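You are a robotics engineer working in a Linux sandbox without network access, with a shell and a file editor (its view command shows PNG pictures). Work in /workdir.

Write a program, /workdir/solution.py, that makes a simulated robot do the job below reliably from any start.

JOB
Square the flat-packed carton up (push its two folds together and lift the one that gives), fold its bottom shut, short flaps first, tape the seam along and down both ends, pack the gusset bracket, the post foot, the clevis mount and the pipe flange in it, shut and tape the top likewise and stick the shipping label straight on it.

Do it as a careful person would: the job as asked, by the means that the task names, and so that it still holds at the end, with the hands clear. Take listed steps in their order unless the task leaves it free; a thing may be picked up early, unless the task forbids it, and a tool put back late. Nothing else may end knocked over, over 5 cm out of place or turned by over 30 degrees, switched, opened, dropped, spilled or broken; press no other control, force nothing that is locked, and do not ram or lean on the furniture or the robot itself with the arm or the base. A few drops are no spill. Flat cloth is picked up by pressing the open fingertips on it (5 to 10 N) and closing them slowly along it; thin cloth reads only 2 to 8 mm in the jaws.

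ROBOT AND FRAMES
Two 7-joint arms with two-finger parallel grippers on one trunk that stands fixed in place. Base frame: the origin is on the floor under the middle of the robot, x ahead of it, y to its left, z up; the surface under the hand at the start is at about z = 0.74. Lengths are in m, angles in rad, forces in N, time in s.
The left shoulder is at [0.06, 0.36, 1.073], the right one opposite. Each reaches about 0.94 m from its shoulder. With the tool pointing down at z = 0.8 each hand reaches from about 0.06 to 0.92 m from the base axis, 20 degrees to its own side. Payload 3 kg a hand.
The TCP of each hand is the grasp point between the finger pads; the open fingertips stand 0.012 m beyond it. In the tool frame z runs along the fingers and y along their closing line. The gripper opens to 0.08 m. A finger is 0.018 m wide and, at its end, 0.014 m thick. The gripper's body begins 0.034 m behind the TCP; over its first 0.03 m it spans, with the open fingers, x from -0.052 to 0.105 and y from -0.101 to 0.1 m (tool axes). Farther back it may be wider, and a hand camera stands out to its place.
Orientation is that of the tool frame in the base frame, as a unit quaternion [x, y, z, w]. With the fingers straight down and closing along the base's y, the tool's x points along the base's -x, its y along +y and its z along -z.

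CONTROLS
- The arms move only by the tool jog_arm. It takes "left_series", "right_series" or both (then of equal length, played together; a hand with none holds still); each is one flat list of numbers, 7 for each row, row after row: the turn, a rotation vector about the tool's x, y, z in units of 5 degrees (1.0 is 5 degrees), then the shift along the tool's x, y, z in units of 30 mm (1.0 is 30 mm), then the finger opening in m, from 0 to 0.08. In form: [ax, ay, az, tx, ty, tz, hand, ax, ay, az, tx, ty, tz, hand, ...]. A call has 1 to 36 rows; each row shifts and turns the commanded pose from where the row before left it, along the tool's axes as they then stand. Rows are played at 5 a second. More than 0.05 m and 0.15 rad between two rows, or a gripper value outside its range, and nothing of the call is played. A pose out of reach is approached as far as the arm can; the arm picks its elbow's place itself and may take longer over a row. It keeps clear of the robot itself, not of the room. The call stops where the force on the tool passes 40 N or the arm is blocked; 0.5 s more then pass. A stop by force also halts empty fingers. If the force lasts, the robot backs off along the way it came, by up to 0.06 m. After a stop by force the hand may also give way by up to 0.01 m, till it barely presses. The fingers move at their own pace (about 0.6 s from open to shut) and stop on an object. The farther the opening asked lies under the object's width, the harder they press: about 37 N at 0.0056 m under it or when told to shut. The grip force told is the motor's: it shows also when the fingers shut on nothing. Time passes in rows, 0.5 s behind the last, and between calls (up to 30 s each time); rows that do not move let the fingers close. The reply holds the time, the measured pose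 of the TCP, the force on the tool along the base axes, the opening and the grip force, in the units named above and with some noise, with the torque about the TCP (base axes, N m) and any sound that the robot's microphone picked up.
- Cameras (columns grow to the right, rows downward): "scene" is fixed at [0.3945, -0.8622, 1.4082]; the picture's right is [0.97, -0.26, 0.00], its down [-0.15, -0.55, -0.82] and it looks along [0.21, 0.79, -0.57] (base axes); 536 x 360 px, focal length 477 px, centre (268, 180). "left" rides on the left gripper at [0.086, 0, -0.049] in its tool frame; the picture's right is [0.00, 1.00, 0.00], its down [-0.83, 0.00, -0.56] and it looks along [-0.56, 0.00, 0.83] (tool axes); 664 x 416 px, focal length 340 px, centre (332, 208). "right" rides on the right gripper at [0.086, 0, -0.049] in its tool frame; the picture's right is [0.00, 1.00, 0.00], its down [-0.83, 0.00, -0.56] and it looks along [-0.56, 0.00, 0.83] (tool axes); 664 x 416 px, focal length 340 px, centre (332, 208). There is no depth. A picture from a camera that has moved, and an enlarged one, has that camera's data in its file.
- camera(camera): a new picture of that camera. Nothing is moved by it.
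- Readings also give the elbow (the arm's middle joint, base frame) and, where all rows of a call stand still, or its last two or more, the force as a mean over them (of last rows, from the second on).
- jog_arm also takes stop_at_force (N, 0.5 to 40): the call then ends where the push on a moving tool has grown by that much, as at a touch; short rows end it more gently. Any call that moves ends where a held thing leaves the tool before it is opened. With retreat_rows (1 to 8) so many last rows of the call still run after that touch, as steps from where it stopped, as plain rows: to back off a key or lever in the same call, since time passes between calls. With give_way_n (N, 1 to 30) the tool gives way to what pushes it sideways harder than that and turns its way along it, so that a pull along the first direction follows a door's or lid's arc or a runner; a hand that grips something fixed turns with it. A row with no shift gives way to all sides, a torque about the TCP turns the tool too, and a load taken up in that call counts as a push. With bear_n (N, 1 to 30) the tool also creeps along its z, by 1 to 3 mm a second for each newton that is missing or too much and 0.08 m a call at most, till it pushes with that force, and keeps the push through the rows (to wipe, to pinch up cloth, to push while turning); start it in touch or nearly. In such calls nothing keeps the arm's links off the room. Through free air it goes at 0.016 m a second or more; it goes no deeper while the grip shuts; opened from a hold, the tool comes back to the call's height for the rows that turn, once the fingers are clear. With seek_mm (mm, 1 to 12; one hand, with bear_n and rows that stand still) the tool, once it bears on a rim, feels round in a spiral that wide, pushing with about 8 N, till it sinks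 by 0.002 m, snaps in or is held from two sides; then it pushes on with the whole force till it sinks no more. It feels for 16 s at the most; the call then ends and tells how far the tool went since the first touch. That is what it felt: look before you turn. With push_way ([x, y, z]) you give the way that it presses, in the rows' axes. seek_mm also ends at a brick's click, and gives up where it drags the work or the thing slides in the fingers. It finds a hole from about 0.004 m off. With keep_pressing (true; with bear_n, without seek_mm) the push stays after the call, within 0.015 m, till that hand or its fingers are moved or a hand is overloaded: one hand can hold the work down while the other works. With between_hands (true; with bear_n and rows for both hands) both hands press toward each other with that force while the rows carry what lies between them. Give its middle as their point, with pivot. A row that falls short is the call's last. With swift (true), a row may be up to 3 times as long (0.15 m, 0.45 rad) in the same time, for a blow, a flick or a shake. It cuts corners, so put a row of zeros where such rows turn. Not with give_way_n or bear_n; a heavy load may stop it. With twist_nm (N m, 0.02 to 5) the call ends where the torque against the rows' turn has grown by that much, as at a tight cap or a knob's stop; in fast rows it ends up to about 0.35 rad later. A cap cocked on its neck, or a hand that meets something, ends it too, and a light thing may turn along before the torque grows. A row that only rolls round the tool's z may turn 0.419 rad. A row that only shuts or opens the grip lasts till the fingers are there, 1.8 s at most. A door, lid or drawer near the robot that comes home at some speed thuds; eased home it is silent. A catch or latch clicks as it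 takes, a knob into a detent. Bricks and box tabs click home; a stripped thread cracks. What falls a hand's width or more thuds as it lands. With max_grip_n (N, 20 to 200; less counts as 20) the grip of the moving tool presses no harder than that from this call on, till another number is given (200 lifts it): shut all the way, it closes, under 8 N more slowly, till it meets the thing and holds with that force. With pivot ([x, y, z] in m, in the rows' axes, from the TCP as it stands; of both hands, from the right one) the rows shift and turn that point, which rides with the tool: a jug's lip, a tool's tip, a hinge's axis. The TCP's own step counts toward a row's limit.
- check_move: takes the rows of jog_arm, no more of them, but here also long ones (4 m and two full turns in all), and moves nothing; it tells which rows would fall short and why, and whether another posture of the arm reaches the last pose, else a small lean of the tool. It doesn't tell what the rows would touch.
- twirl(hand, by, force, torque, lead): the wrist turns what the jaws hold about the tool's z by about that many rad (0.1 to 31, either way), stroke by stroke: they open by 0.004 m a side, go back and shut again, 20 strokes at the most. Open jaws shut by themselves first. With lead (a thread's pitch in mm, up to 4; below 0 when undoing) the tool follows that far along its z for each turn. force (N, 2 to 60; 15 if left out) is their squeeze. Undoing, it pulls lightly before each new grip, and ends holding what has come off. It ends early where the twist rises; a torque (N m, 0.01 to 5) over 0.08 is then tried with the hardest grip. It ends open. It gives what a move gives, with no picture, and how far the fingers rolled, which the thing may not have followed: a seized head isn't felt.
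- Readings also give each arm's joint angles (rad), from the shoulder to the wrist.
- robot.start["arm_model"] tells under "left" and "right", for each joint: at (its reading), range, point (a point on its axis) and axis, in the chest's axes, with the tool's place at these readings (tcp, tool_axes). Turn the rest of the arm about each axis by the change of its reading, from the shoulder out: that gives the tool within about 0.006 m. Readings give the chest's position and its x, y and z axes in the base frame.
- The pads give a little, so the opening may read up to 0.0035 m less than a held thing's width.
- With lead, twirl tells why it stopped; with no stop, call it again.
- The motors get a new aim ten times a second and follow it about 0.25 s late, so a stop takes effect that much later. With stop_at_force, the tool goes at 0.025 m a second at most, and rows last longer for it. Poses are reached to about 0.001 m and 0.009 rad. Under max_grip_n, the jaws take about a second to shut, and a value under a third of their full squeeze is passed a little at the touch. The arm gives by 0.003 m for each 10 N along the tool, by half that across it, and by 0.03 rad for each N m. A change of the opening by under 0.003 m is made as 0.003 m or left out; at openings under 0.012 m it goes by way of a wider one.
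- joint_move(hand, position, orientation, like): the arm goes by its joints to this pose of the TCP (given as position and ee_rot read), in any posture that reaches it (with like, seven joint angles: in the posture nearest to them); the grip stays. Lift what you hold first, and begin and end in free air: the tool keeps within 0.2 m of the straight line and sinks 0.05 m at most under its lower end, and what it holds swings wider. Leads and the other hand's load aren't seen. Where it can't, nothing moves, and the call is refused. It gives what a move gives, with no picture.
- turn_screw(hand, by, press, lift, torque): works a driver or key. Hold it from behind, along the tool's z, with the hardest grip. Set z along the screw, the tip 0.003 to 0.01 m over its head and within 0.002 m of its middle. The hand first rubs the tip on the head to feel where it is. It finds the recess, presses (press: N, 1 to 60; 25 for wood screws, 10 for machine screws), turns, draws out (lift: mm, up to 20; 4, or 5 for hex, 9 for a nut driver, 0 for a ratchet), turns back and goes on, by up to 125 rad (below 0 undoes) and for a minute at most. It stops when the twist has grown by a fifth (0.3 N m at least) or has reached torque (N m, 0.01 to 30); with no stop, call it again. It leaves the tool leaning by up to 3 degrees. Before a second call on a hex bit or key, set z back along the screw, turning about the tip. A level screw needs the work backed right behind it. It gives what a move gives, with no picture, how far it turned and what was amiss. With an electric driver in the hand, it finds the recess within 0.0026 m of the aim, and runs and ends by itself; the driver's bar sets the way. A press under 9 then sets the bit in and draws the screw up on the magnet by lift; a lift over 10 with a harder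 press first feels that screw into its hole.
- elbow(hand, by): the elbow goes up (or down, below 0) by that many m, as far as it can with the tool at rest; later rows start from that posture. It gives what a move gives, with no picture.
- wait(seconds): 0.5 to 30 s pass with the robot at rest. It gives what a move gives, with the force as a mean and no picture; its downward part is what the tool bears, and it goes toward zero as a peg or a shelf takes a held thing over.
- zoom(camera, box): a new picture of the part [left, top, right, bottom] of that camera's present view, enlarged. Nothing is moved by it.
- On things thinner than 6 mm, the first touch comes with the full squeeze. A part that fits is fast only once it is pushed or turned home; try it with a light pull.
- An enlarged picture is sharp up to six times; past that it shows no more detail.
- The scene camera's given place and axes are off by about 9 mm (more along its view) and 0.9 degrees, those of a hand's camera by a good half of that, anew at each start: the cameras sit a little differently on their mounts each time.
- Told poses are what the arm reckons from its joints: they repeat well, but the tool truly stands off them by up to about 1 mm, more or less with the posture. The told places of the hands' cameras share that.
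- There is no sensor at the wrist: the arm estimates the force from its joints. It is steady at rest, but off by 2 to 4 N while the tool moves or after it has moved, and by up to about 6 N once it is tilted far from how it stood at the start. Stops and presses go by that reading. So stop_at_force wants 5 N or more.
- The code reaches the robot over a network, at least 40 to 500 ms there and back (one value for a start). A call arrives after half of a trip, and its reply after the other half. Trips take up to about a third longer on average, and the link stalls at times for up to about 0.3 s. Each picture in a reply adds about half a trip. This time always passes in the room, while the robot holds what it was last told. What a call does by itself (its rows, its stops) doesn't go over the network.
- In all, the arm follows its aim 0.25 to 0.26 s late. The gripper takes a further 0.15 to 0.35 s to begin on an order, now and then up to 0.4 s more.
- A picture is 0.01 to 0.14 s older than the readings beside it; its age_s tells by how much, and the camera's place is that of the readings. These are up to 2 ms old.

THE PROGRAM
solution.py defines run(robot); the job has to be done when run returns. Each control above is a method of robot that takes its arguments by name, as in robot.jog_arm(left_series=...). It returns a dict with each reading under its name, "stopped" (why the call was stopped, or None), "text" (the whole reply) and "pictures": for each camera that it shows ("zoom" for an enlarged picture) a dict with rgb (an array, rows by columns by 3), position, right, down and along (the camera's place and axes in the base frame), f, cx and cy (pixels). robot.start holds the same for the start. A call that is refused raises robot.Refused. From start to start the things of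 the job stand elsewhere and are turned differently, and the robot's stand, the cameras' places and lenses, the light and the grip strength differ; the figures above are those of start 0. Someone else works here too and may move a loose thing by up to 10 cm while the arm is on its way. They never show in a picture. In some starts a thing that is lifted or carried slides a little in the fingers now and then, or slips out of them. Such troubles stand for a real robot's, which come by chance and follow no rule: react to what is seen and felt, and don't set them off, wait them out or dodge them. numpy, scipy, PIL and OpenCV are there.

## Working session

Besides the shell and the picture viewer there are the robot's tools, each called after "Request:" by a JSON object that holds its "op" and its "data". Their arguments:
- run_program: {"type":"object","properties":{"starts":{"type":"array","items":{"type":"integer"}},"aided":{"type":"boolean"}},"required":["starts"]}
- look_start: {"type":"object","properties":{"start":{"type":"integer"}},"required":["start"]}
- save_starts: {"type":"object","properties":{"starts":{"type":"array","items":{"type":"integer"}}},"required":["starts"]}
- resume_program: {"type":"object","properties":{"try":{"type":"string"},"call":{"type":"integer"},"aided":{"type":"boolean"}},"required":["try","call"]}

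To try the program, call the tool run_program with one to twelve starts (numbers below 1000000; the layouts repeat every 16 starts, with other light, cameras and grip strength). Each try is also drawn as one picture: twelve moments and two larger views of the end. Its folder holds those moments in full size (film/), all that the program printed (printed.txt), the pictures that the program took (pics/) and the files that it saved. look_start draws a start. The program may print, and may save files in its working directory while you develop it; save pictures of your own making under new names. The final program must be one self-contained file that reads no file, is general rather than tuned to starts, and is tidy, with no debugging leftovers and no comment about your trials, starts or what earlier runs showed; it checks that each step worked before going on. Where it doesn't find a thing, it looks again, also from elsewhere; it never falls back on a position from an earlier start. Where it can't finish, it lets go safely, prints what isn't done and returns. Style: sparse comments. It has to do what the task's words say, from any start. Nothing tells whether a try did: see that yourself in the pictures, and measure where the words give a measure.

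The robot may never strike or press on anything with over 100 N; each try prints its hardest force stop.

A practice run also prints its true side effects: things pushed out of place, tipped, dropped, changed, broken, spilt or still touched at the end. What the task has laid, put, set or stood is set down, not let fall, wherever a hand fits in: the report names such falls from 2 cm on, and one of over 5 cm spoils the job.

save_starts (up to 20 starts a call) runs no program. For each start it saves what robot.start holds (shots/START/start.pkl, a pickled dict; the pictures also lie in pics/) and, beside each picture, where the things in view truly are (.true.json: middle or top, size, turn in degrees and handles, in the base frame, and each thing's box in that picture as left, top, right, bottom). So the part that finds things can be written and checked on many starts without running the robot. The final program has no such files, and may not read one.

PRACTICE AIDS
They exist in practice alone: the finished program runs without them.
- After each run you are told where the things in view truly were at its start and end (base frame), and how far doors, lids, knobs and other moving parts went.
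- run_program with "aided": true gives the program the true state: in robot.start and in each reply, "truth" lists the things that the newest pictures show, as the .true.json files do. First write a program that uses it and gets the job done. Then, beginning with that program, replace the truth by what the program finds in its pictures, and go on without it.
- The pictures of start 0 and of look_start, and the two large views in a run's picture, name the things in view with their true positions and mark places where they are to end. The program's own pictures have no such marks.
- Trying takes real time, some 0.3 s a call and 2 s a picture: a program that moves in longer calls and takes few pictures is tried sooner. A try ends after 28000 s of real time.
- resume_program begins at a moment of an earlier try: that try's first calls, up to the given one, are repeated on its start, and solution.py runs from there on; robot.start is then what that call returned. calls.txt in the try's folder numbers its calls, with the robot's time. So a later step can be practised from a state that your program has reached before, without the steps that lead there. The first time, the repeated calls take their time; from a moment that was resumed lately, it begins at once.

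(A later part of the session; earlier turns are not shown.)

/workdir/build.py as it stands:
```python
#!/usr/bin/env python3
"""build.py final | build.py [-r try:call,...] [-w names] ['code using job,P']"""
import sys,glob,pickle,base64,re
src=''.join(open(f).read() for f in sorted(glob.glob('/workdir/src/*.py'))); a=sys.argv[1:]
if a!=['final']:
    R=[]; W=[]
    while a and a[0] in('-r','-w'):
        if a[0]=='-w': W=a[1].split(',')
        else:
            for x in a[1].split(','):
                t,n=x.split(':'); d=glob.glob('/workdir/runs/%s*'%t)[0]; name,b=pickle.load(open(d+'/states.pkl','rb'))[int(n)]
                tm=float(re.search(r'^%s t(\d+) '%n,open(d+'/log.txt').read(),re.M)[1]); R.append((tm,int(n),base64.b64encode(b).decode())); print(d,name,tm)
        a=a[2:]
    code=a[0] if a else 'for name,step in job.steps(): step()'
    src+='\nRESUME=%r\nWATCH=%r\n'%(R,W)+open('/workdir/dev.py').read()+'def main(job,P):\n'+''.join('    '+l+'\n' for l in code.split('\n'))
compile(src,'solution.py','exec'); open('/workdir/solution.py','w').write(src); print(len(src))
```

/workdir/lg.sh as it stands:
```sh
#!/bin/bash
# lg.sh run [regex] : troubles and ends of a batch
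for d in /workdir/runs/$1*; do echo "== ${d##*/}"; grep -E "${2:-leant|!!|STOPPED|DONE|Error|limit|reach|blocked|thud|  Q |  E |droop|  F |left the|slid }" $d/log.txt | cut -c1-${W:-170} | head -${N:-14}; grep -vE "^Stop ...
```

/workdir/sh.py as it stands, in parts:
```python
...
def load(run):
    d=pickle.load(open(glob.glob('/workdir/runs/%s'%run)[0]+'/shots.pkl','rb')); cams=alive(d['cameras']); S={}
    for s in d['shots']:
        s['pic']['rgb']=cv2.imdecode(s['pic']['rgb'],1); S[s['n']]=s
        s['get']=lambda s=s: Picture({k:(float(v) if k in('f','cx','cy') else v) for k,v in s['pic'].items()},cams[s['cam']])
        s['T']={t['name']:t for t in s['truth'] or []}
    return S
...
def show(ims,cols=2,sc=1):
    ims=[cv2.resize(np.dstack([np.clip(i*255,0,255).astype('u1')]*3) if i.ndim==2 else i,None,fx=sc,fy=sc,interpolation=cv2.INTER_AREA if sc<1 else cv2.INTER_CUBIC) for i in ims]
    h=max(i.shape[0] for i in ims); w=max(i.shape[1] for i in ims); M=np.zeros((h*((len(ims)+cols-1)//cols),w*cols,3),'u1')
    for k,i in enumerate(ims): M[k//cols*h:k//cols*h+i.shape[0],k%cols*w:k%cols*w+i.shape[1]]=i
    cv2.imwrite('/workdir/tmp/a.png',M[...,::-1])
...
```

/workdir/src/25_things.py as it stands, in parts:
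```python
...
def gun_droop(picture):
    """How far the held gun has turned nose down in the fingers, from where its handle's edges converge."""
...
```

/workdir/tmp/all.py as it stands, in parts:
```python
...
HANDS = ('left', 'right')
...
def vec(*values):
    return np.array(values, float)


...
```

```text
truly, at the end (base frame, m): flat-packed carton middle [0.576, -0.25, 0.866], turned -25.0 degrees; gusset bracket middle [0.542, 0.058, 0.759], turned -91.0 degrees; post foot middle [0.592, 0.158, 0.759], turned 40.0 degrees; clevis mount middle [0.763, 0.135, 0.759], turned -45.0 degrees; pipe flange middle [0.695, 0.098, 0.758], turned 47.0 degrees; shipping label middle [0.843, 0.016, 0.815], turned -68.0 degrees; flat-packed carton back bottom flap middle [0.635, -0.138, 0.943], turned to 46.4 degrees (shut 90.0, open 0.0); flat-packed carton left bottom flap middle [0.549, -0.154, 0.914], turned to 88.5 degrees (shut 90.0, open 0.0); flat-packed carton left wall middle [0.515, -0.136, 0.866], turned to 87.6 degrees (shut 90.0, open 0.0); flat-packed carton back wall middle [0.647, -0.113, 0.866], turned to 92.4 degrees (shut 90.0, open 0.0); flat-packed carton front bottom flap middle [0.588, -0.225, 0.944], turned to 45.8 degrees (shut 90.0, open 0.0); flat-packed carton right bottom flap middle [0.674, -0.209, 0.914], turned to 88.6 degrees (shut 90.0, open 0.0); flat-packed carton right wall middle [0.708, -0.227, 0.866], turned to 87.6 degrees (shut 90.0, open 0.0); red tape gun middle [0.695, -0.549, 0.769], turned 22.0 degrees; flat-packed carton left top flap middle [0.514, -0.136, 0.782], turned to -1.0 degrees (shut 90.0, open 0.0); flat-packed carton back top flap middle [0.647, -0.113, 0.778], turned to -0.4 degrees (shut 90.0, open 0.0)
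truly, parts that move: flat-packed carton back bottom flap turns from 90 (shut) to 0 (open) degrees: 0 at the start, -106.5 to 90 on the way, 46.4 at the end; flat-packed carton front bottom flap turns from 90 (shut) to 0 (open) degrees: 0 at the start, -107.8 to 90 on the way, 45.8 at the end; flat-packed carton back wall turns from 90 (shut) to 0 (open) degrees: 178 at the start, 45 to 178 on the way, 92.4 at the end; flat-packed carton left bottom flap turns from 90 (shut) to 0 (open) degrees: 0 at the start, -9.8 to 117.3 on the way, 88.5 at the end; flat-packed carton left wall turns from 90 (shut) to 0 (open) degrees: 2 at the start, 2 to 135 on the way, 87.6 at the end; flat-packed carton back top flap turns from 90 (shut) to 0 (open) degrees: 0 at the start, -1.1 to 1.1 on the way, -0.4 at the end; flat-packed carton front top flap turns from 90 (shut) to 0 (open) degrees: 0 at the start, 0 to 2.8 on the way, 2.5 at the end; flat-packed carton left top flap turns from 90 (shut) to 0 (open) degrees: 0 at the start, -1.2 to 0 on the way, -1 at the end
Interrupted: the tape gun has slipped
Trying again: the long flaps are not held shut
Interrupted: the tape gun has slipped
Trying again: the long flaps are not held shut
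Interrupted: the tape gun has slipped
Stopped the long flaps are not held shut

start 14: the program ran to its end; ended at 625 s after 328 calls; force stops 0; side effects: none; picture: runs/054_start14/film.png
truly, at the start (base frame, m): flat-packed carton middle [0.54, -0.125, 0.742], turned -90.0 degrees; gusset bracket middle [0.389, 0.055, 0.759], turned 108.0 degrees; flat-packed carton inside top [0.495, -0.125, 0.818], turned -90.0 degrees; post foot middle [0.435, 0.19, 0.759], turned -96.0 degrees; clevis mount middle [0.52, 0.044, 0.759], turned -106.0 degrees; pipe flange middle [0.547, 0.165, 0.758], turned 87.0 degrees; shipping label middle [0.65, 0.11, 0.815], turned -90.0 degrees; flat-packed carton back wall middle [0.54, -0.275, 0.751], turned to 178.0 degrees (shut 90.0, open 0.0); flat-packed carton right wall middle [0.54, -0.305, 0.744], turned to 2.0 degrees (shut 90.0, open 0.0); flat-packed carton back bottom flap middle [0.451, -0.275, 0.751], turned to 0.0 degrees (shut 90.0, open 0.0); flat-packed carton back top flap middle [0.629, -0.275, 0.751], turned to 0.0 degrees (shut 90.0, open 0.0); label feeder middle [0.676, 0.11, 0.777], turned -90.0 degrees; flat-packed carton right bottom flap middle [0.455, -0.305, 0.744], turned to -0.0 degrees (shut 90.0, open 0.0); flat-packed carton left wall middle [0.54, -0.095, 0.748], turned to 2.0 degrees (shut 90.0, open 0.0); flat-packed carton front bottom flap middle [0.451, -0.125, 0.742], turned to 0.0 degrees (shut 90.0, open 0.0); flat-packed carton front top flap middle [0.629, -0.125, 0.742], turned to 0.0 degrees (shut 90.0, open 0.0)
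truly, at the end (base frame, m): flat-packed carton middle [0.529, -0.252, 0.866], turned -28.0 degrees; shipping label middle [0.65, 0.11, 0.815], turned -90.0 degrees; flat-packed carton back bottom flap middle [0.593, -0.144, 0.943], turned to 47.1 degrees (shut 90.0, open 0.0); flat-packed carton left bottom flap middle [0.506, -0.155, 0.914], turned to 88.5 degrees (shut 90.0, open 0.0); flat-packed carton left wall middle [0.473, -0.136, 0.866], turned to 87.6 degrees (shut 90.0, open 0.0); flat-packed carton back wall middle [0.606, -0.119, 0.866], turned to 92.4 degrees (shut 90.0, open 0.0); flat-packed carton front bottom flap middle [0.542, -0.228, 0.944], turned to 45.8 degrees (shut 90.0, open 0.0); flat-packed carton right bottom flap middle [0.629, -0.216, 0.914], turned to 88.6 degrees (shut 90.0, open 0.0); flat-packed carton right wall middle [0.662, -0.235, 0.866], turned to 87.6 degrees (shut 90.0, open 0.0); red tape gun middle [0.567, -0.527, 0.769], turned 4.0 degrees; flat-packed carton left top flap middle [0.473, -0.136, 0.782], turned to -1.0 degrees (shut 90.0, open 0.0); flat-packed carton back top flap middle [0.606, -0.119, 0.778], turned to -0.3 degrees (shut 90.0, open 0.0); label feeder middle [0.676, 0.11, 0.777], turned -90.0 degrees; flat-packed carton right top flap middle [0.662, -0.235, 0.782], turned to 0.7 degrees (shut 90.0, open 0.0)
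truly, parts that move: flat-packed carton back wall turns from 90 (shut) to 0 (open) degrees: 178 at the start, 45 to 178 on the way, 92.4 at the end; flat-packed carton right wall turns from 90 (shut) to 0 (open) degrees: 2 at the start, 2 to 135 on the way, 87.6 at the end; flat-packed carton back bottom flap turns from 90 (shut) to 0 (open) degrees: 0 at the start, -104.9 to 90 on the way, 47.1 at the end; flat-packed carton back top flap turns from 90 (shut) to 0 (open) degrees: 0 at the start, -1.1 to 1.2 on the way, -0.3 at the end; flat-packed carton right bottom flap turns from 90 (shut) to 0 (open) degrees: -0 at the start, -9.8 to 122.2 on the way, 88.6 at the end; flat-packed carton left wall turns from 90 (shut) to 0 (open) degrees: 2 at the start, 2 to 135 on the way, 87.6 at the end; flat-packed carton front bottom flap turns from 90 (shut) to 0 (open) degrees: 0 at the start, -108.5 to 90 on the way, 45.8 at the end; flat-packed carton front top flap turns from 90 (shut) to 0 (open) degrees: 0 at the start, 0 to 3.5 on the way, 1.5 at the end
Interrupted: the tape gun has slipped
Trying again: the long flaps are not held shut
Interrupted: the tape gun has slipped
Trying again: the long flaps are not held shut
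Interrupted: the tape gun has slipped
Stopped the long flaps are not held shut

start 12: the program ran to its end; ended at 463 s after 243 calls; force stops 0; side effects: none; picture: runs/054_start12/film.png
truly, at the start (base frame, m): flat-packed carton middle [0.49, -0.084, 0.742], turned -78.0 degrees; gusset bracket middle [0.54, 0.106, 0.759], turned -42.0 degrees; flat-packed carton inside top [0.446, -0.093, 0.818], turned -78.0 degrees; post foot middle [0.427, 0.19, 0.759], turned 157.0 degrees; clevis mount middle [0.383, 0.286, 0.759], turned -78.0 degrees; pipe flange middle [0.569, 0.214, 0.758], turned -164.0 degrees; shipping label middle [0.671, 0.179, 0.815], turned -112.0 degrees; flat-packed carton left top flap middle [0.567, -0.037, 0.748], turned to 0.0 degrees (shut 90.0, open 0.0); flat-packed carton front top flap middle [0.577, -0.066, 0.742], turned to 0.0 degrees (shut 90.0, open 0.0); flat-packed carton back top flap middle [0.607, -0.213, 0.751], turned to 0.0 degrees (shut 90.0, open 0.0); flat-packed carton left wall middle [0.484, -0.054, 0.748], turned to 2.0 degrees (shut 90.0, open 0.0); flat-packed carton back wall middle [0.52, -0.23, 0.751], turned to 178.0 degrees (shut 90.0, open 0.0); small crate middle [0.61, 0.43, 0.777], turned 1.0 degrees; flat-packed carton right wall middle [0.526, -0.26, 0.744], turned to 2.0 degrees (shut 90.0, open 0.0); flat-packed carton left bottom flap middle [0.401, -0.071, 0.748], turned to 0.0 degrees (shut 90.0, open 0.0); flat-packed carton front bottom flap middle [0.403, -0.101, 0.742], turned to 0.0 degrees (shut 90.0, open 0.0)
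truly, at the end (base frame, m): flat-packed carton middle [0.583, -0.062, 0.866], turned 10.0 degrees; gusset bracket middle [0.526, 0.148, 0.759], turned -46.0 degrees; post foot middle [0.427, 0.19, 0.759], turned 157.0 degrees; clevis mount middle [0.383, 0.286, 0.759], turned -78.0 degrees; shipping label middle [0.671, 0.179, 0.815], turned -112.0 degrees; flat-packed carton back bottom flap middle [0.567, 0.063, 0.943], turned to 46.7 degrees (shut 90.0, open 0.0); flat-packed carton front bottom flap middle [0.578, -0.035, 0.944], turned to 45.7 degrees (shut 90.0, open 0.0); flat-packed carton left bottom flap middle [0.505, 0.0, 0.914], turned to 88.6 degrees (shut 90.0, open 0.0); flat-packed carton right bottom flap middle [0.64, 0.028, 0.914], turned to 88.6 degrees (shut 90.0, open 0.0); flat-packed carton back wall middle [0.562, 0.09, 0.866], turned to 92.5 degrees (shut 90.0, open 0.0); flat-packed carton left wall middle [0.468, -0.005, 0.866], turned to 87.5 degrees (shut 90.0, open 0.0); flat-packed carton right wall middle [0.678, 0.033, 0.866], turned to 87.5 degrees (shut 90.0, open 0.0); flat-packed carton back top flap middle [0.562, 0.089, 0.778], turned to 0.8 degrees (shut 90.0, open 0.0); flat-packed carton left top flap middle [0.467, -0.005, 0.782], turned to -1.0 degrees (shut 90.0, open 0.0); flat-packed carton front top flap middle [0.583, -0.061, 0.778], turned to 1.3 degrees (shut 90.0, open 0.0); flat-packed carton right top flap middle [0.677, 0.033, 0.782], turned to 1.0 degrees (shut 90.0, open 0.0)
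truly, parts that move: flat-packed carton left top flap turns from 90 (shut) to 0 (open) degrees: 0 at the start, -1.3 to 0 on the way, -1 at the end; flat-packed carton front top flap turns from 90 (shut) to 0 (open) degrees: 0 at the start, 0 to 2.5 on the way, 1.3 at the end; flat-packed carton back top flap turns from 90 (shut) to 0 (open) degrees: 0 at the start, -0.5 to 1.2 on the way, 0.8 at the end; flat-packed carton left wall turns from 90 (shut) to 0 (open) degrees: 2 at the start, 2 to 135 on the way, 87.5 at the end; flat-packed carton back wall turns from 90 (shut) to 0 (open) degrees: 178 at the start, 45 to 178 on the way, 92.5 at the end; flat-packed carton right wall turns from 90 (shut) to 0 (open) degrees: 2 at the start, 2 to 135 on the way, 87.5 at the end; flat-packed carton left bottom flap turns from 90 (shut) to 0 (open) degrees: 0 at the start, -9.9 to 118.8 on the way, 88.6 at the end; flat-packed carton front bottom flap turns from 90 (shut) to 0 (open) degrees: 0 at the start, -108.4 to 89.9 on the way, 45.7 at the end
Interrupted: stopped in row 19 (right hand): the held thing left the tool; the commanded pose is now the measured one
Trying again: the carton is not clearly seen
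Interrupted: the carton is not where it was
Trying again: the carton is not clearly seen
Interrupted: the carton is not where it was
Stopped the carton is not clearly seen

start 7: the program ran to its end; ended at 636 s after 328 calls; force stops 0; side effects: none; picture: runs/054_start7/film.png
truly, at the start (base frame, m): flat-packed carton middle [0.703, -0.189, 0.742], turned -81.0 degrees; gusset bracket middle [0.591, 0.071, 0.759], turned 156.0 degrees; flat-packed carton inside top [0.659, -0.197, 0.818], turned -81.0 degrees; post foot middle [0.599, 0.184, 0.759], turned 151.0 degrees; clevis mount middle [0.724, 0.068, 0.759], turned 155.0 degrees; pipe flange middle [0.713, 0.153, 0.758], turned 149.0 degrees; shipping label middle [0.85, 0.06, 0.815], turned -90.0 degrees; flat-packed carton left bottom flap middle [0.614, -0.174, 0.748], turned to 0.0 degrees (shut 90.0, open 0.0); flat-packed carton front bottom flap middle [0.615, -0.204, 0.742], turned to 0.0 degrees (shut 90.0, open 0.0); flat-packed carton left wall middle [0.698, -0.16, 0.748], turned to 2.0 degrees (shut 90.0, open 0.0); flat-packed carton back bottom flap middle [0.64, -0.352, 0.751], turned to 0.0 degrees (shut 90.0, open 0.0); flat-packed carton back wall middle [0.727, -0.337, 0.751], turned to 178.0 degrees (shut 90.0, open 0.0); flat-packed carton left top flap middle [0.781, -0.146, 0.748], turned to 0.0 degrees (shut 90.0, open 0.0); flat-packed carton front top flap middle [0.79, -0.175, 0.742], turned to 0.0 degrees (shut 90.0, open 0.0); flat-packed carton back top flap middle [0.815, -0.322, 0.751], turned to 0.0 degrees (shut 90.0, open 0.0); small crate middle [0.81, 0.33, 0.777], turned 1.0 degrees
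truly, at the end (base frame, m): flat-packed carton middle [0.594, -0.24, 0.866], turned -21.0 degrees; shipping label middle [0.85, 0.06, 0.815], turned -90.0 degrees; flat-packed carton back bottom flap middle [0.645, -0.125, 0.943], turned to 46.6 degrees (shut 90.0, open 0.0); flat-packed carton left bottom flap middle [0.56, -0.147, 0.914], turned to 88.6 degrees (shut 90.0, open 0.0); flat-packed carton back wall middle [0.655, -0.099, 0.866], turned to 92.4 degrees (shut 90.0, open 0.0); flat-packed carton left wall middle [0.525, -0.131, 0.866], turned to 87.6 degrees (shut 90.0, open 0.0); flat-packed carton front bottom flap middle [0.604, -0.215, 0.944], turned to 46.3 degrees (shut 90.0, open 0.0); flat-packed carton right bottom flap middle [0.689, -0.193, 0.914], turned to 88.6 degrees (shut 90.0, open 0.0); flat-packed carton right wall middle [0.725, -0.208, 0.866], turned to 87.6 degrees (shut 90.0, open 0.0); flat-packed carton left top flap middle [0.524, -0.131, 0.782], turned to -1.0 degrees (shut 90.0, open 0.0); flat-packed carton back top flap middle [0.655, -0.099, 0.778], turned to -0.3 degrees (shut 90.0, open 0.0); red tape gun middle [0.765, -0.576, 0.769], turned 4.0 degrees; flat-packed carton front top flap middle [0.595, -0.239, 0.778], turned to 1.7 degrees (shut 90.0, open 0.0)
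truly, parts that move: flat-packed carton left bottom flap turns from 90 (shut) to 0 (open) degrees: 0 at the start, -9.9 to 118.6 on the way, 88.6 at the end; flat-packed carton front bottom flap turns from 90 (shut) to 0 (open) degrees: 0 at the start, -107.2 to 90.1 on the way, 46.3 at the end; flat-packed carton left wall turns from 90 (shut) to 0 (open) degrees: 2 at the start, 2 to 135 on the way, 87.6 at the end; flat-packed carton back bottom flap turns from 90 (shut) to 0 (open) degrees: 0 at the start, -106.2 to 90.1 on the way, 46.6 at the end; flat-packed carton back wall turns from 90 (shut) to 0 (open) degrees: 178 at the start, 45 to 178 on the way, 92.4 at the end; flat-packed carton left top flap turns from 90 (shut) to 0 (open) degrees: 0 at the start, -1.2 to 0 on the way, -1 at the end; flat-packed carton front top flap turns from 90 (shut) to 0 (open) degrees: 0 at the start, -0.3 to 3.8 on the way, 1.7 at the end; flat-packed carton back top flap turns from 90 (shut) to 0 (open) degrees: 0 at the start, -1.2 to 2.3 on the way, -0.3 at the end
Interrupted: the tape gun has slipped
Trying again: the long flaps are not held shut
Interrupted: the tape gun has slipped
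Trying again: the long flaps are not held shut
Interrupted: the tape gun has slipped
Stopped the long flaps are not held shut

start 3: the program ran to its end; ended at 678 s after 360 calls; force stops 0; side effects: none; picture: runs/054_start3/film.png
truly, at the start (base frame, m): flat-packed carton middle [0.69, -0.175, 0.742], turned -90.0 degrees; gusset bracket middle [0.562, -0.014, 0.759], turned 142.0 degrees; flat-packed carton inside top [0.645, -0.175, 0.818], turned -90.0 degrees; post foot middle [0.532, 0.078, 0.759], turned -94.0 degrees; clevis mount middle [0.701, 0.037, 0.759], turned 71.0 degrees; pipe flange middle [0.702, 0.151, 0.758], turned 138.0 degrees; shipping label middle [0.8, 0.06, 0.815], turned -90.0 degrees; flat-packed carton front bottom flap middle [0.601, -0.175, 0.742], turned to 0.0 degrees (shut 90.0, open 0.0); flat-packed carton left bottom flap middle [0.605, -0.145, 0.748], turned to 0.0 degrees (shut 90.0, open 0.0); flat-packed carton back bottom flap middle [0.601, -0.325, 0.751], turned to 0.0 degrees (shut 90.0, open 0.0); flat-packed carton right bottom flap middle [0.605, -0.355, 0.744], turned to -0.0 degrees (shut 90.0, open 0.0); flat-packed carton left wall middle [0.69, -0.145, 0.748], turned to 2.0 degrees (shut 90.0, open 0.0); small crate middle [0.76, 0.33, 0.777], turned 1.0 degrees; label feeder middle [0.826, 0.06, 0.777], turned -90.0 degrees; flat-packed carton back wall middle [0.69, -0.325, 0.751], turned to 178.0 degrees (shut 90.0, open 0.0); flat-packed carton right wall middle [0.69, -0.355, 0.744], turned to 2.0 degrees (shut 90.0, open 0.0)
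truly, at the end (base frame, m): flat-packed carton middle [0.577, -0.247, 0.866], turned -25.0 degrees; shipping label middle [0.801, 0.059, 0.815], turned -89.0 degrees; flat-packed carton back bottom flap middle [0.635, -0.135, 0.943], turned to 46.9 degrees (shut 90.0, open 0.0); flat-packed carton left bottom flap middle [0.549, -0.151, 0.914], turned to 88.5 degrees (shut 90.0, open 0.0); flat-packed carton left wall middle [0.515, -0.133, 0.866], turned to 87.7 degrees (shut 90.0, open 0.0); flat-packed carton back wall middle [0.647, -0.11, 0.866], turned to 92.3 degrees (shut 90.0, open 0.0); flat-packed carton front bottom flap middle [0.588, -0.222, 0.944], turned to 45.5 degrees (shut 90.0, open 0.0); flat-packed carton right bottom flap middle [0.675, -0.206, 0.914], turned to 88.5 degrees (shut 90.0, open 0.0); flat-packed carton right wall middle [0.709, -0.223, 0.866], turned to 87.7 degrees (shut 90.0, open 0.0); red tape gun middle [0.716, -0.576, 0.769], turned 4.0 degrees; flat-packed carton left top flap middle [0.514, -0.133, 0.782], turned to -1.1 degrees (shut 90.0, open 0.0); flat-packed carton back top flap middle [0.647, -0.11, 0.778], turned to -0.0 degrees (shut 90.0, open 0.0)
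truly, parts that move: flat-packed carton front bottom flap turns from 90 (shut) to 0 (open) degrees: 0 at the start, -109.2 to 90.1 on the way, 45.5 at the end; flat-packed carton left bottom flap turns from 90 (shut) to 0 (open) degrees: 0 at the start, -9.6 to 118.5 on the way, 88.5 at the end; flat-packed carton back bottom flap turns from 90 (shut) to 0 (open) degrees: 0 at the start, -105.1 to 90.1 on the way, 46.9 at the end; flat-packed carton right bottom flap turns from 90 (shut) to 0 (open) degrees: -0 at the start, -10.1 to 122.3 on the way, 88.5 at the end; flat-packed carton left wall turns from 90 (shut) to 0 (open) degrees: 2 at the start, 2 to 135 on the way, 87.7 at the end; flat-packed carton back wall turns from 90 (shut) to 0 (open) degrees: 178 at the start, 45 to 178 on the way, 92.3 at the end; flat-packed carton right wall turns from 90 (shut) to 0 (open) degrees: 2 at the start, 2 to 135 on the way, 87.7 at the end; flat-packed carton left top flap turns from 90 (shut) to 0 (open) degrees: 0 at the start, -1.3 to 0 on the way, -1.1 at the end
Trying again: the clevis mount is not gripped
Interrupted: the tape gun has slipped
Trying again: the long flaps are not held shut
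Interrupted: the tape gun has slipped
Trying again: the long flaps are not held shut
Interrupted: the tape gun has slipped
Stopped the long flaps are not held shut

start 15: the program ran to its end; ended at 593 s after 328 calls; force stops 0; side effects: none; picture: runs/054_start15/film.png
truly, at the start (base frame, m): flat-packed carton middle [0.596, -0.159, 0.742], turned -114.0 degrees; gusset bracket middle [0.486, 0.034, 0.759], turned 119.0 degrees; flat-packed carton inside top [0.556, -0.141, 0.818], turned -114.0 degrees; post foot middle [0.481, 0.147, 0.759], turned 0.0 degrees; clevis mount middle [0.57, 0.084, 0.759], turned -72.0 degrees; pipe flange middle [0.592, 0.173, 0.758], turned 0.0 degrees; shipping label middle [0.697, 0.101, 0.815], turned -81.0 degrees; flat-packed carton back wall middle [0.534, -0.296, 0.751], turned to 178.0 degrees (shut 90.0, open 0.0); flat-packed carton back bottom flap middle [0.453, -0.259, 0.751], turned to 0.0 degrees (shut 90.0, open 0.0); flat-packed carton right wall middle [0.522, -0.323, 0.744], turned to 2.0 degrees (shut 90.0, open 0.0); flat-packed carton right bottom flap middle [0.445, -0.288, 0.744], turned to -0.0 degrees (shut 90.0, open 0.0); flat-packed carton back top flap middle [0.615, -0.333, 0.751], turned to 0.0 degrees (shut 90.0, open 0.0); small crate middle [0.66, 0.38, 0.777], turned 1.0 degrees; flat-packed carton right top flap middle [0.599, -0.358, 0.744], turned to -0.0 degrees (shut 90.0, open 0.0); flat-packed carton front bottom flap middle [0.516, -0.122, 0.742], turned to 0.0 degrees (shut 90.0, open 0.0); flat-packed carton left wall middle [0.609, -0.132, 0.748], turned to 2.0 degrees (shut 90.0, open 0.0)
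truly, at the end (base frame, m): flat-packed carton middle [0.551, -0.247, 0.866], turned -24.0 degrees; gusset bracket middle [0.447, 0.225, 0.759], turned 180.0 degrees; post foot middle [0.481, 0.147, 0.759], turned 0.0 degrees; clevis mount middle [0.528, 0.225, 0.759], turned 0.0 degrees; pipe flange middle [0.592, 0.173, 0.758], turned 0.0 degrees; shipping label middle [0.697, 0.101, 0.815], turned -81.0 degrees; flat-packed carton back bottom flap middle [0.608, -0.135, 0.943], turned to 47.0 degrees (shut 90.0, open 0.0); flat-packed carton left bottom flap middle [0.522, -0.151, 0.914], turned to 88.5 degrees (shut 90.0, open 0.0); flat-packed carton left wall middle [0.488, -0.134, 0.866], turned to 87.8 degrees (shut 90.0, open 0.0); flat-packed carton back wall middle [0.619, -0.109, 0.866], turned to 92.2 degrees (shut 90.0, open 0.0); flat-packed carton front bottom flap middle [0.562, -0.222, 0.944], turned to 45.9 degrees (shut 90.0, open 0.0); flat-packed carton right bottom flap middle [0.648, -0.205, 0.914], turned to 88.5 degrees (shut 90.0, open 0.0); flat-packed carton right wall middle [0.682, -0.222, 0.866], turned to 87.8 degrees (shut 90.0, open 0.0); red tape gun middle [0.542, -0.507, 0.769], turned 1.0 degrees; flat-packed carton left top flap middle [0.487, -0.134, 0.782], turned to -1.0 degrees (shut 90.0, open 0.0); flat-packed carton back top flap middle [0.619, -0.109, 0.778], turned to -0.4 degrees (shut 90.0, open 0.0)
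truly, parts that move: flat-packed carton back wall turns from 90 (shut) to 0 (open) degrees: 178 at the start, 45 to 178 on the way, 92.2 at the end; flat-packed carton back bottom flap turns from 90 (shut) to 0 (open) degrees: 0 at the start, -105.7 to 90.3 on the way, 47 at the end; flat-packed carton right wall turns from 90 (shut) to 0 (open) degrees: 2 at the start, 2 to 135 on the way, 87.8 at the end; flat-packed carton right bottom flap turns from 90 (shut) to 0 (open) degrees: -0 at the start, -9.7 to 121.8 on the way, 88.5 at the end; flat-packed carton back top flap turns from 90 (shut) to 0 (open) degrees: 0 at the start, -1.6 to 1.6 on the way, -0.4 at the end; flat-packed carton right top flap turns from 90 (shut) to 0 (open) degrees: -0 at the start, -0 to 0.8 on the way, 0.7 at the end; flat-packed carton front bottom flap turns from 90 (shut) to 0 (open) degrees: 0 at the start, -108.3 to 90.3 on the way, 45.9 at the end; flat-packed carton left wall turns from 90 (shut) to 0 (open) degrees: 2 at the start, 2 to 135 on the way, 87.8 at the end
Trying again: the gusset bracket is not where it was
Interrupted: the tape gun has slipped
Trying again: the long flaps are not held shut
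Interrupted: the tape gun has slipped
Trying again: the long flaps are not held shut
Interrupted: stopped in row 21 (right hand): the held thing left the tool; the commanded pose is now the measured one
Stopped the long flaps are not held shut

start 1: the program ran to its end; ended at 562 s after 278 calls; force stops 0; side effects: none; picture: runs/054_start1/film.png
truly, at the start (base frame, m): flat-packed carton middle [0.672, -0.034, 0.742], turned -107.0 degrees; gusset bracket middle [0.438, 0.126, 0.759], turned -109.0 degrees; flat-packed carton inside top [0.63, -0.021, 0.818], turned -107.0 degrees; post foot middle [0.491, 0.256, 0.759], turned -90.0 degrees; clevis mount middle [0.549, 0.155, 0.759], turned -163.0 degrees; pipe flange middle [0.582, 0.275, 0.758], turned -107.0 degrees; shipping label middle [0.684, 0.221, 0.815], turned -109.0 degrees; flat-packed carton back bottom flap middle [0.544, -0.152, 0.751], turned to 0.0 degrees (shut 90.0, open 0.0); small crate middle [0.66, 0.43, 0.777], turned 1.0 degrees; flat-packed carton right bottom flap middle [0.539, -0.182, 0.744], turned to -0.0 degrees (shut 90.0, open 0.0); flat-packed carton front bottom flap middle [0.587, -0.008, 0.742], turned to 0.0 degrees (shut 90.0, open 0.0); flat-packed carton left bottom flap middle [0.6, 0.019, 0.748], turned to 0.0 degrees (shut 90.0, open 0.0); flat-packed carton back wall middle [0.629, -0.178, 0.751], turned to 178.0 degrees (shut 90.0, open 0.0); flat-packed carton right wall middle [0.62, -0.207, 0.744], turned to 2.0 degrees (shut 90.0, open 0.0); flat-packed carton left wall middle [0.681, -0.005, 0.748], turned to 2.0 degrees (shut 90.0, open 0.0); label feeder middle [0.708, 0.213, 0.777], turned -109.0 degrees
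truly, at the end (base frame, m): flat-packed carton middle [0.544, -0.229, 0.866], turned -25.0 degrees; pipe flange middle [0.582, 0.275, 0.758], turned -107.0 degrees; shipping label middle [0.684, 0.221, 0.815], turned -109.0 degrees; flat-packed carton back bottom flap middle [0.602, -0.118, 0.943], turned to 47.0 degrees (shut 90.0, open 0.0); flat-packed carton left bottom flap middle [0.516, -0.133, 0.914], turned to 88.5 degrees (shut 90.0, open 0.0); flat-packed carton left wall middle [0.482, -0.116, 0.866], turned to 87.6 degrees (shut 90.0, open 0.0); flat-packed carton back wall middle [0.614, -0.093, 0.866], turned to 92.4 degrees (shut 90.0, open 0.0); flat-packed carton front bottom flap middle [0.555, -0.205, 0.944], turned to 45.6 degrees (shut 90.0, open 0.0); flat-packed carton right bottom flap middle [0.642, -0.189, 0.914], turned to 88.6 degrees (shut 90.0, open 0.0); flat-packed carton right wall middle [0.676, -0.206, 0.866], turned to 87.6 degrees (shut 90.0, open 0.0); red tape gun middle [0.64, -0.467, 0.769], turned 10.0 degrees; flat-packed carton left top flap middle [0.482, -0.115, 0.782], turned to -1.1 degrees (shut 90.0, open 0.0); flat-packed carton back top flap middle [0.614, -0.093, 0.778], turned to -0.2 degrees (shut 90.0, open 0.0); label feeder middle [0.708, 0.213, 0.777], turned -109.0 degrees; flat-packed carton front top flap middle [0.544, -0.228, 0.778], turned to 1.6 degrees (shut 90.0, open 0.0)
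truly, parts that move: flat-packed carton back bottom flap turns from 90 (shut) to 0 (open) degrees: 0 at the start, -105.5 to 90.2 on the way, 47 at the end; flat-packed carton right bottom flap turns from 90 (shut) to 0 (open) degrees: -0 at the start, -10 to 121.6 on the way, 88.6 at the end; flat-packed carton front bottom flap turns from 90 (shut) to 0 (open) degrees: 0 at the start, -109.1 to 90.2 on the way, 45.6 at the end; flat-packed carton left bottom flap turns from 90 (shut) to 0 (open) degrees: 0 at the start, -9.6 to 119.2 on the way, 88.5 at the end; flat-packed carton back wall turns from 90 (shut) to 0 (open) degrees: 178 at the start, 45 to 178 on the way, 92.4 at the end; flat-packed carton right wall turns from 90 (shut) to 0 (open) degrees: 2 at the start, 2 to 135 on the way, 87.6 at the end; flat-packed carton left wall turns from 90 (shut) to 0 (open) degrees: 2 at the start, 2 to 135 on the way, 87.6 at the end; flat-packed carton back top flap turns from 90 (shut) to 0 (open) degrees: 0 at the start, -1.5 to 1.2 on the way, -0.2 at the end
Interrupted: the tape gun has slipped
Trying again: the long flaps are not held shut
Interrupted: the tape gun has slipped
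Trying again: the long flaps are not held shut
Interrupted: the tape gun has slipped
Stopped the long flaps are not held shut

start 4: the program ran to its end; ended at 579 s after 329 calls; force stops 0; side effects: none; picture: runs/054_start4/film.png
truly, at the start (base frame, m): flat-packed carton middle [0.64, -0.175, 0.742], turned -90.0 degrees; gusset bracket middle [0.53, 0.03, 0.759], turned -82.0 degrees; flat-packed carton inside top [0.595, -0.175, 0.818], turned -90.0 degrees; post foot middle [0.493, 0.117, 0.759], turned 104.0 degrees; clevis mount middle [0.632, -0.028, 0.759], turned 145.0 degrees; pipe flange middle [0.615, 0.126, 0.758], turned -143.0 degrees; shipping label middle [0.75, 0.06, 0.815], turned -90.0 degrees; flat-packed carton back bottom flap middle [0.551, -0.325, 0.751], turned to 0.0 degrees (shut 90.0, open 0.0); flat-packed carton right bottom flap middle [0.555, -0.355, 0.744], turned to -0.0 degrees (shut 90.0, open 0.0); flat-packed carton back wall middle [0.64, -0.325, 0.751], turned to 178.0 degrees (shut 90.0, open 0.0); flat-packed carton front bottom flap middle [0.551, -0.175, 0.742], turned to 0.0 degrees (shut 90.0, open 0.0); flat-packed carton right wall middle [0.64, -0.355, 0.744], turned to 2.0 degrees (shut 90.0, open 0.0); flat-packed carton left bottom flap middle [0.555, -0.145, 0.748], turned to 0.0 degrees (shut 90.0, open 0.0); flat-packed carton left wall middle [0.64, -0.145, 0.748], turned to 2.0 degrees (shut 90.0, open 0.0); flat-packed carton back top flap middle [0.729, -0.325, 0.751], turned to 0.0 degrees (shut 90.0, open 0.0); flat-packed carton right top flap middle [0.725, -0.355, 0.744], turned to -0.0 degrees (shut 90.0, open 0.0)
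truly, at the end (base frame, m): flat-packed carton middle [0.562, -0.253, 0.866], turned -27.0 degrees; gusset bracket middle [0.553, 0.179, 0.759], turned -1.0 degrees; post foot middle [0.493, 0.117, 0.759], turned 104.0 degrees; clevis mount middle [0.492, 0.24, 0.759], turned 180.0 degrees; shipping label middle [0.75, 0.06, 0.815], turned -90.0 degrees; flat-packed carton back bottom flap middle [0.624, -0.144, 0.943], turned to 46.7 degrees (shut 90.0, open 0.0); flat-packed carton left bottom flap middle [0.538, -0.156, 0.914], turned to 88.3 degrees (shut 90.0, open 0.0); flat-packed carton left wall middle [0.505, -0.137, 0.866], turned to 88.1 degrees (shut 90.0, open 0.0); flat-packed carton back wall middle [0.637, -0.119, 0.866], turned to 91.9 degrees (shut 90.0, open 0.0); flat-packed carton front bottom flap middle [0.574, -0.229, 0.944], turned to 45.4 degrees (shut 90.0, open 0.0); flat-packed carton right bottom flap middle [0.661, -0.217, 0.914], turned to 88.3 degrees (shut 90.0, open 0.0); flat-packed carton right wall middle [0.694, -0.235, 0.866], turned to 88.1 degrees (shut 90.0, open 0.0); red tape gun middle [0.67, -0.579, 0.769], turned 5.0 degrees; flat-packed carton left top flap middle [0.504, -0.137, 0.782], turned to -1.0 degrees (shut 90.0, open 0.0); flat-packed carton back top flap middle [0.637, -0.119, 0.778], turned to -0.0 degrees (shut 90.0, open 0.0); label feeder middle [0.776, 0.06, 0.777], turned -90.0 degrees
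truly, parts that move: flat-packed carton back bottom flap turns from 90 (shut) to 0 (open) degrees: 0 at the start, -105.3 to 90.1 on the way, 46.7 at the end; flat-packed carton right bottom flap turns from 90 (shut) to 0 (open) degrees: -0 at the start, -9.8 to 120.7 on the way, 88.3 at the end; flat-packed carton back wall turns from 90 (shut) to 0 (open) degrees: 178 at the start, 45 to 178 on the way, 91.9 at the end; flat-packed carton front bottom flap turns from 90 (shut) to 0 (open) degrees: 0 at the start, -108.8 to 90.1 on the way, 45.4 at the end; flat-packed carton right wall turns from 90 (shut) to 0 (open) degrees: 2 at the start, 2 to 135 on the way, 88.1 at the end; flat-packed carton left bottom flap turns from 90 (shut) to 0 (open) degrees: 0 at the start, -10 to 117.4 on the way, 88.3 at the end; flat-packed carton left wall turns from 90 (shut) to 0 (open) degrees: 2 at the start, 2 to 135 on the way, 88.1 at the end; flat-packed carton back top flap turns from 90 (shut) to 0 (open) degrees: 0 at the start, -1.1 to 1.4 on the way, -0 at the end
Interrupted: the tape gun has slipped
Trying again: the long flaps are not held shut
Interrupted: the tape gun has slipped
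Trying again: the long flaps are not held shut
Interrupted: the tape gun has slipped
Stopped the long flaps are not held shut
```

```bash
cd /workdir; cat > tmp/t2.py <<'E'
exec(open('/workdir/sh.py').read())
ims=[]
for r in (2,9,8,14,7,3,15,1,4,12):
    B=load('054_start%d'%r); o=[]
    for n,s in B.items():
        if s['where'][0] in('raise_gun',) or (s['where'][0]=='shut_and_tape' and s['cam']=='right'):
            t=s['T'].get('red tape gun'); p,R,_=s['aim']['right']
            if t: d=R.T@(vec(*t['centre'])-p); o.append('%d:%s %s'%(n,(d*1000).round().astype(int),gun_droop(s['get']()) and round(gun_droop(s['get']()),1)))
            if r in(9,1,4) and len(o)<3: ims.append(s['pic']['rgb'])
    print(r,*o)
show(ims,2,.6)
E
python3 tmp/t2.py; N=40 ./lg.sh 054 'leant|  E |  Q |  F ' | grep -vE "Interrupted|Trying"
```

```text
2 211:[-35  17   0] None 214:[-36  18   1] None 257:[-36  17   0] None 260:[-37  16   1] None 303:[-37  17   0] None
9 233:[-31  17   0] None 236:[-32  18   0] None 280:[-32  18   0] None 283:[-32  17   1] None 327:[-31  17   0] None 330:[-32  17   1] None
8 180:[-33  18   0] None 183:[-34  17  -1] None 227:[-33  18   0] None 230:[-34  17   0] None 274:[-33  18   0] None 277:[-34  17   0] None
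14 214:[-31  15   0] None 217:[-33  18   0] None 261:[-31  16   0] None 264:[-32  18   1] None 308:[-30  17   0] None 311:[-32  18  -1] None
7 214:[-33  18   0] None 217:[-35  18   0] None 261:[-34  18   0] None 264:[-35  18   0] None 308:[-34  18   0] None 311:[-34  17   0] None
3 246:[-32  17   0] None 249:[-34  17   0] None 293:[-33  17   0] None 296:[-33  17  -1] None 340:[-32  19   0] None 343:[-34  17   0] None
15 221:[-33  17   0] None 224:[-35  18   6] None 267:[-33  18   0] None 270:[-35  18   8] None 314:[-33  17   0] None 317:[-34  17   7] None
1 166:[-36  18   0] None 169:[-37  17   1] None 212:[-36  18   0] None 215:[-37  17   1] None 259:[-37  18   0] None 262:[-37  18   0] None
4 215:[-32  18   0] None 218:[-33  17   2] None 262:[-32  17   0] None 265:[-33  17   2] None 309:[-33  18   0] None 312:[-33  18   1] None
12 181:[-33  17   0] None 184:[-33  18  -1] None
== 054_start1
== 054_start12
== 054_start14
121 t208   Q stand_up right [ 0.34 -0.79 -0.45  2.98  1.36  0.46 -0.46]
== 054_start15
63 t93   E slide_flat [0.05 0.48 1.37] [ 1.  -0.6 -0.7  2.6 -0.6  0.9  0.8]
130 t222   Q stand_up right [ 0.44 -0.81 -0.35  3.    1.6   0.32 -0.52]
== 054_start2
== 054_start3
120 t199   F unfold 1040 [-10  13   4] [ 11 -14   0]
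== 054_start4
50 t74   > the left forearm leant on something, up to 46 N
50 t74   E slide_flat [0.07 0.44 1.39] [ 0.9 -0.4 -0.7  2.6 -0.5  0.6  0.7]
51 t75   > the left forearm leant on something, up to 15 N
108 t166   F unfold 1040 [-11  12   5] [ 10 -10  -1]
== 054_start7
== 054_start8
== 054_start9
```

View /workdir/tmp/a.png

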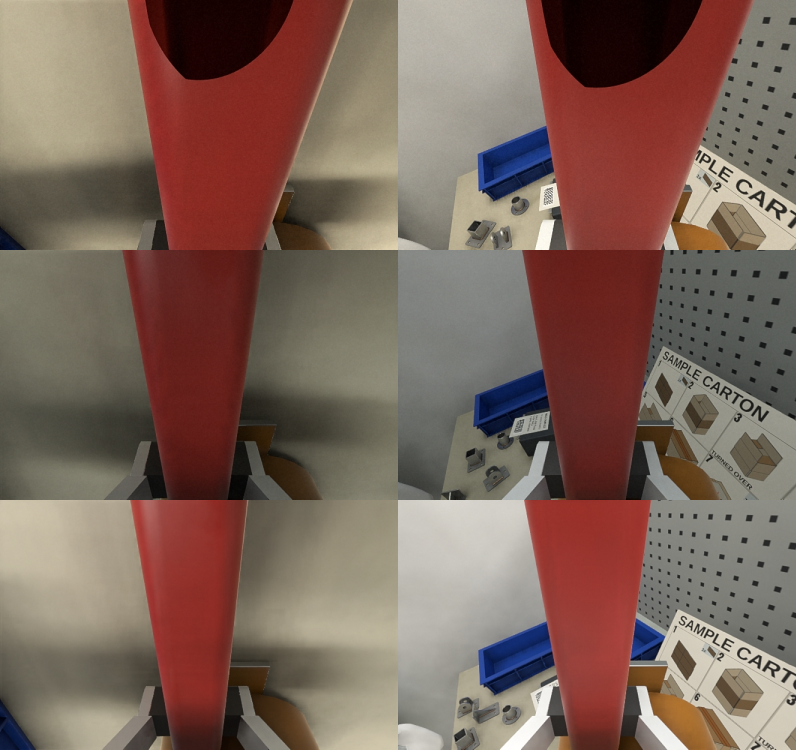

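```bash
cd /workdir; cat > tmp/t2.py <<'E'
exec(open('/workdir/sh.py').read())
for r in range(16):
    f='/workdir/shots/%d/start.pkl'%r
    if not os.path.exists(f): continue
    S=pickle.load(open(f,'rb')); o=[]
    for h in HANDS:
        p=S['pictures'][h]; R=Rotation.from_quat(S[h+'_ee_rot']).as_matrix()
        o+=[(R.T@(vec(*p['position'])-S[h+'_position'])*1000).round().astype(int),(R.T@p['along']).round(2),round(p['f'])]
    print(r,*o,np.round(S['chest position'],3))
E
python3 tmp/t2.py; sed -n 44,52p runs/054_start4/calls.txt | cut -c1-150
./build.py 'h=job.hands
h.go(right=(vec(.55,-.5,1.1),))
for sw in (0,12,25):
  for x,y,yaw,tilt in ((.47,.24,0,0),(.45,.2,-180,15),(.45,.25,-90,-15),(.55,.15,-190,25)):
    A=down(yaw)@rot(Y,tilt); h.swing("left",vec(x,y,1),A,elbow=sw); o=[h.reply["left_elbow"][1]]
    try:
      for p in ((x,y,.87),(x,y,1.05),(x,y+.03,1.07)):
        h.go(left=(vec(*p),)); o.append(h.reply["left_elbow"][1])
    except Trouble as t: o.append(9)
    print(sw,x,y,yaw,tilt,np.round(o,2),np.round(h.reply["left_joint angles"],1))'
```

```text
0 [ 86   0 -49] [-0.56  0.    0.83] 340 [ 85   0 -49] [-0.56  0.    0.83] 340 [ 0.    -0.     1.073]
1 [ 86   0 -48] [-0.56 -0.    0.83] 340 [ 86  -1 -50] [-0.56 -0.    0.83] 340 [-0.     0.     1.073]
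2 [ 86   0 -49] [-0.56  0.    0.83] 340 [ 86  -1 -49] [-0.56  0.    0.83] 340 [ 0.    -0.     1.073]
3 [ 85   0 -49] [-0.56 -0.    0.83] 340 [ 87   1 -49] [-0.56 -0.    0.83] 340 [0.    0.    1.073]
4 [ 85   0 -49] [-0.56  0.    0.83] 340 [ 86   1 -49] [-0.56  0.    0.83] 340 [ 0.    -0.     1.073]
5 [ 86   0 -49] [-0.56 -0.    0.83] 340 [ 87   0 -49] [-0.56 -0.    0.83] 340 [0.    0.    1.073]
6 [ 86   0 -49] [-0.56  0.    0.83] 340 [ 86   1 -49] [-0.56  0.    0.83] 340 [ 0.    -0.     1.073]
7 [ 86   1 -49] [-0.56  0.    0.83] 340 [ 86  -1 -50] [-0.56  0.    0.83] 340 [ 0.    -0.     1.073]
8 [ 86   0 -48] [-0.56  0.    0.83] 340 [ 87  -1 -49] [-0.56  0.    0.83] 340 [-0.     0.     1.073]
9 [ 86   0 -48] [-0.56  0.    0.83] 340 [ 87   0 -50] [-0.56  0.    0.83] 340 [-0.     0.     1.073]
10 [ 86   1 -49] [-0.56 -0.    0.83] 340 [ 87  -1 -49] [-0.56 -0.    0.83] 340 [0.    0.    1.073]
11 [ 86   0 -49] [-0.56 -0.    0.83] 340 [ 85   0 -49] [-0.56 -0.    0.83] 340 [-0.    -0.     1.073]
12 [ 86   0 -49] [-0.56  0.    0.83] 340 [ 86   1 -49] [-0.56  0.    0.83] 340 [-0.    -0.     1.073]
13 [ 86   1 -49] [-0.56 -0.    0.83] 340 [ 87   0 -49] [-0.56  0.    0.83] 340 [-0.     0.     1.073]
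14 [ 85   0 -48] [-0.56  0.    0.83] 340 [ 87   1 -49] [-0.56 -0.    0.83] 340 [0.    0.    1.073]
15 [ 86   0 -49] [-0.56 -0.    0.83] 340 [ 86   1 -49] [-0.56 -0.    0.83] 340 [-0.    -0.     1.073]
44 63.3 s jog_arm
45 66.2 s jog_arm
46 67.2 s jog_arm
47 69.2 s jog_arm
48 70.8 s jog_arm
49 72.0 s jog_arm
50 73.5 s jog_arm
51 75.3 s joint_move
52 76.2 s joint_move
78619
```

Request:
{"op": "run_program", "data": {"starts": [4]}}

```text
start 4: the program ran to its end; ended at 87 s after 49 calls; force stops 0; side effects: none; picture: runs/055_start4/film.png
truly, at the start (base frame, m): flat-packed carton middle [0.64, -0.175, 0.742], turned -90.0 degrees; gusset bracket middle [0.53, 0.03, 0.759], turned -82.0 degrees; flat-packed carton inside top [0.595, -0.175, 0.818], turned -90.0 degrees; post foot middle [0.493, 0.117, 0.759], turned 104.0 degrees; clevis mount middle [0.632, -0.028, 0.759], turned 145.0 degrees; pipe flange middle [0.615, 0.126, 0.758], turned -143.0 degrees; shipping label middle [0.75, 0.06, 0.815], turned -90.0 degrees; flat-packed carton back bottom flap middle [0.551, -0.325, 0.751], turned to 0.0 degrees (shut 90.0, open 0.0); flat-packed carton right bottom flap middle [0.555, -0.355, 0.744], turned to -0.0 degrees (shut 90.0, open 0.0); flat-packed carton back wall middle [0.64, -0.325, 0.751], turned to 178.0 degrees (shut 90.0, open 0.0); flat-packed carton front bottom flap middle [0.551, -0.175, 0.742], turned to 0.0 degrees (shut 90.0, open 0.0); flat-packed carton right wall middle [0.64, -0.355, 0.744], turned to 2.0 degrees (shut 90.0, open 0.0); flat-packed carton left bottom flap middle [0.555, -0.145, 0.748], turned to 0.0 degrees (shut 90.0, open 0.0); flat-packed carton left wall middle [0.64, -0.145,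 0.748], turned to 2.0 degrees (shut 90.0, open 0.0); flat-packed carton back top flap middle [0.729, -0.325, 0.751], turned to 0.0 degrees (shut 90.0, open 0.0); flat-packed carton right top flap middle [0.725, -0.355, 0.744], turned to -0.0 degrees (shut 90.0, open 0.0)
truly, at the end (base frame, m): flat-packed carton middle [0.64, -0.175, 0.742], turned -90.0 degrees; gusset bracket middle [0.53, 0.03, 0.759], turned -82.0 degrees; flat-packed carton inside top [0.595, -0.175, 0.818], turned -90.0 degrees; post foot middle [0.493, 0.117, 0.759], turned 104.0 degrees; clevis mount middle [0.632, -0.028, 0.759], turned 145.0 degrees; pipe flange middle [0.615, 0.126, 0.758], turned -143.0 degrees; shipping label middle [0.75, 0.06, 0.815], turned -90.0 degrees; red tape gun middle [0.663, -0.573, 0.769], turned 5.0 degrees; small crate middle [0.71, 0.33, 0.777], turned 1.0 degrees; flat-packed carton right bottom flap middle [0.555, -0.355, 0.744], turned to -0.0 degrees (shut 90.0, open 0.0); flat-packed carton back bottom flap middle [0.551, -0.325, 0.751], turned to 0.0 degrees (shut 90.0, open 0.0); label feeder middle [0.776, 0.06, 0.777], turned -90.0 degrees; flat-packed carton right wall middle [0.64, -0.355, 0.744], turned to 2.0 degrees (shut 90.0, open 0.0); flat-packed carton back wall middle [0.64, -0.325, 0.751], turned to 178.0 degrees (shut 90.0, open 0.0); flat-packed carton right top flap middle [0.725, -0.355, 0.744], turned to -0.0 degrees (shut 90.0, open 0.0); flat-packed carton back top flap middle [0.729, -0.325, 0.751], turned to 0.0 degrees (shut 90.0, open 0.0)
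truly, parts that move: flat-packed carton back bottom flap turns from 90 (shut) to 0 (open) degrees: 0 at the start, 0 to 0 on the way, 0 at the end; flat-packed carton right bottom flap turns from 90 (shut) to 0 (open) degrees: -0 at the start, -0 to -0 on the way, -0 at the end; flat-packed carton back wall turns from 90 (shut) to 0 (open) degrees: 178 at the start, 178 to 178 on the way, 178 at the end; flat-packed carton front bottom flap turns from 90 (shut) to 0 (open) degrees: 0 at the start, 0 to 0 on the way, 0 at the end; flat-packed carton right wall turns from 90 (shut) to 0 (open) degrees: 2 at the start, 2 to 2 on the way, 2 at the end; flat-packed carton left bottom flap turns from 90 (shut) to 0 (open) degrees: 0 at the start, 0 to 0 on the way, 0 at the end; flat-packed carton left wall turns from 90 (shut) to 0 (open) degrees: 2 at the start, 2 to 2 on the way, 2 at the end; flat-packed carton back top flap turns from 90 (shut) to 0 (open) degrees: 0 at the start, 0 to 0 on the way, 0 at the end
0 0.47 0.24 0 0 [0.36 0.33 0.37 0.37] [ 0.2 -0.4 -0.   2.5 -0.   1.   0.2]
0 0.45 0.2 -180 15 [0.38 0.33 0.39 0.4 ] [ 0.4 -0.5 -0.1  2.7 -0.2  0.8 -2.7]
0 0.45 0.25 -90 -15 [0.37 0.34 0.37 0.38] [ 0.2 -0.5 -0.1  2.6  0.3  1.  -1.6]
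0 0.55 0.15 -190 25 [0.34 0.3  0.34 0.35] [ 0.3 -0.2  0.1  2.5 -0.1  0.5 -2.9]
12 0.47 0.24 0 0 [0.3  0.34 0.29 0.29] [-0.4 -0.5  0.5  2.5  0.3  1.1  0. ]
12 0.45 0.2 -180 15 [0.32 0.34 0.33 0.33] [-0.  -0.6  0.4  2.7  0.2  0.8 -2.9]
12 0.45 0.25 -90 -15 [0.31 0.34 0.3  0.3 ] [-0.3 -0.5  0.4  2.6  0.5  1.1 -1.8]
12 0.55 0.15 -190 25 [0.29 0.25 0.43 0.43] [-1.8  0.3  2.2  2.4 -0.7  0.6 -2.4]
25 0.47 0.24 0 0 [0.24 0.38 0.24 0.25] [-0.6 -0.6  0.8  2.5  0.4  1.1 -0.1]
25 0.45 0.2 -180 15 [0.27 0.29 0.28 0.28] [-0.2 -0.6  0.6  2.7  0.4  0.8 -3.1]
25 0.45 0.25 -90 -15 [0.25 0.33 0.24 0.24] [-0.7 -0.6  0.7  2.5  0.7  1.2 -1.9]
25 0.55 0.15 -190 25 [0.21 0.22 0.26 0.26] [-0.6 -0.4  1.   2.5  0.5  0.5 -3.3]
```

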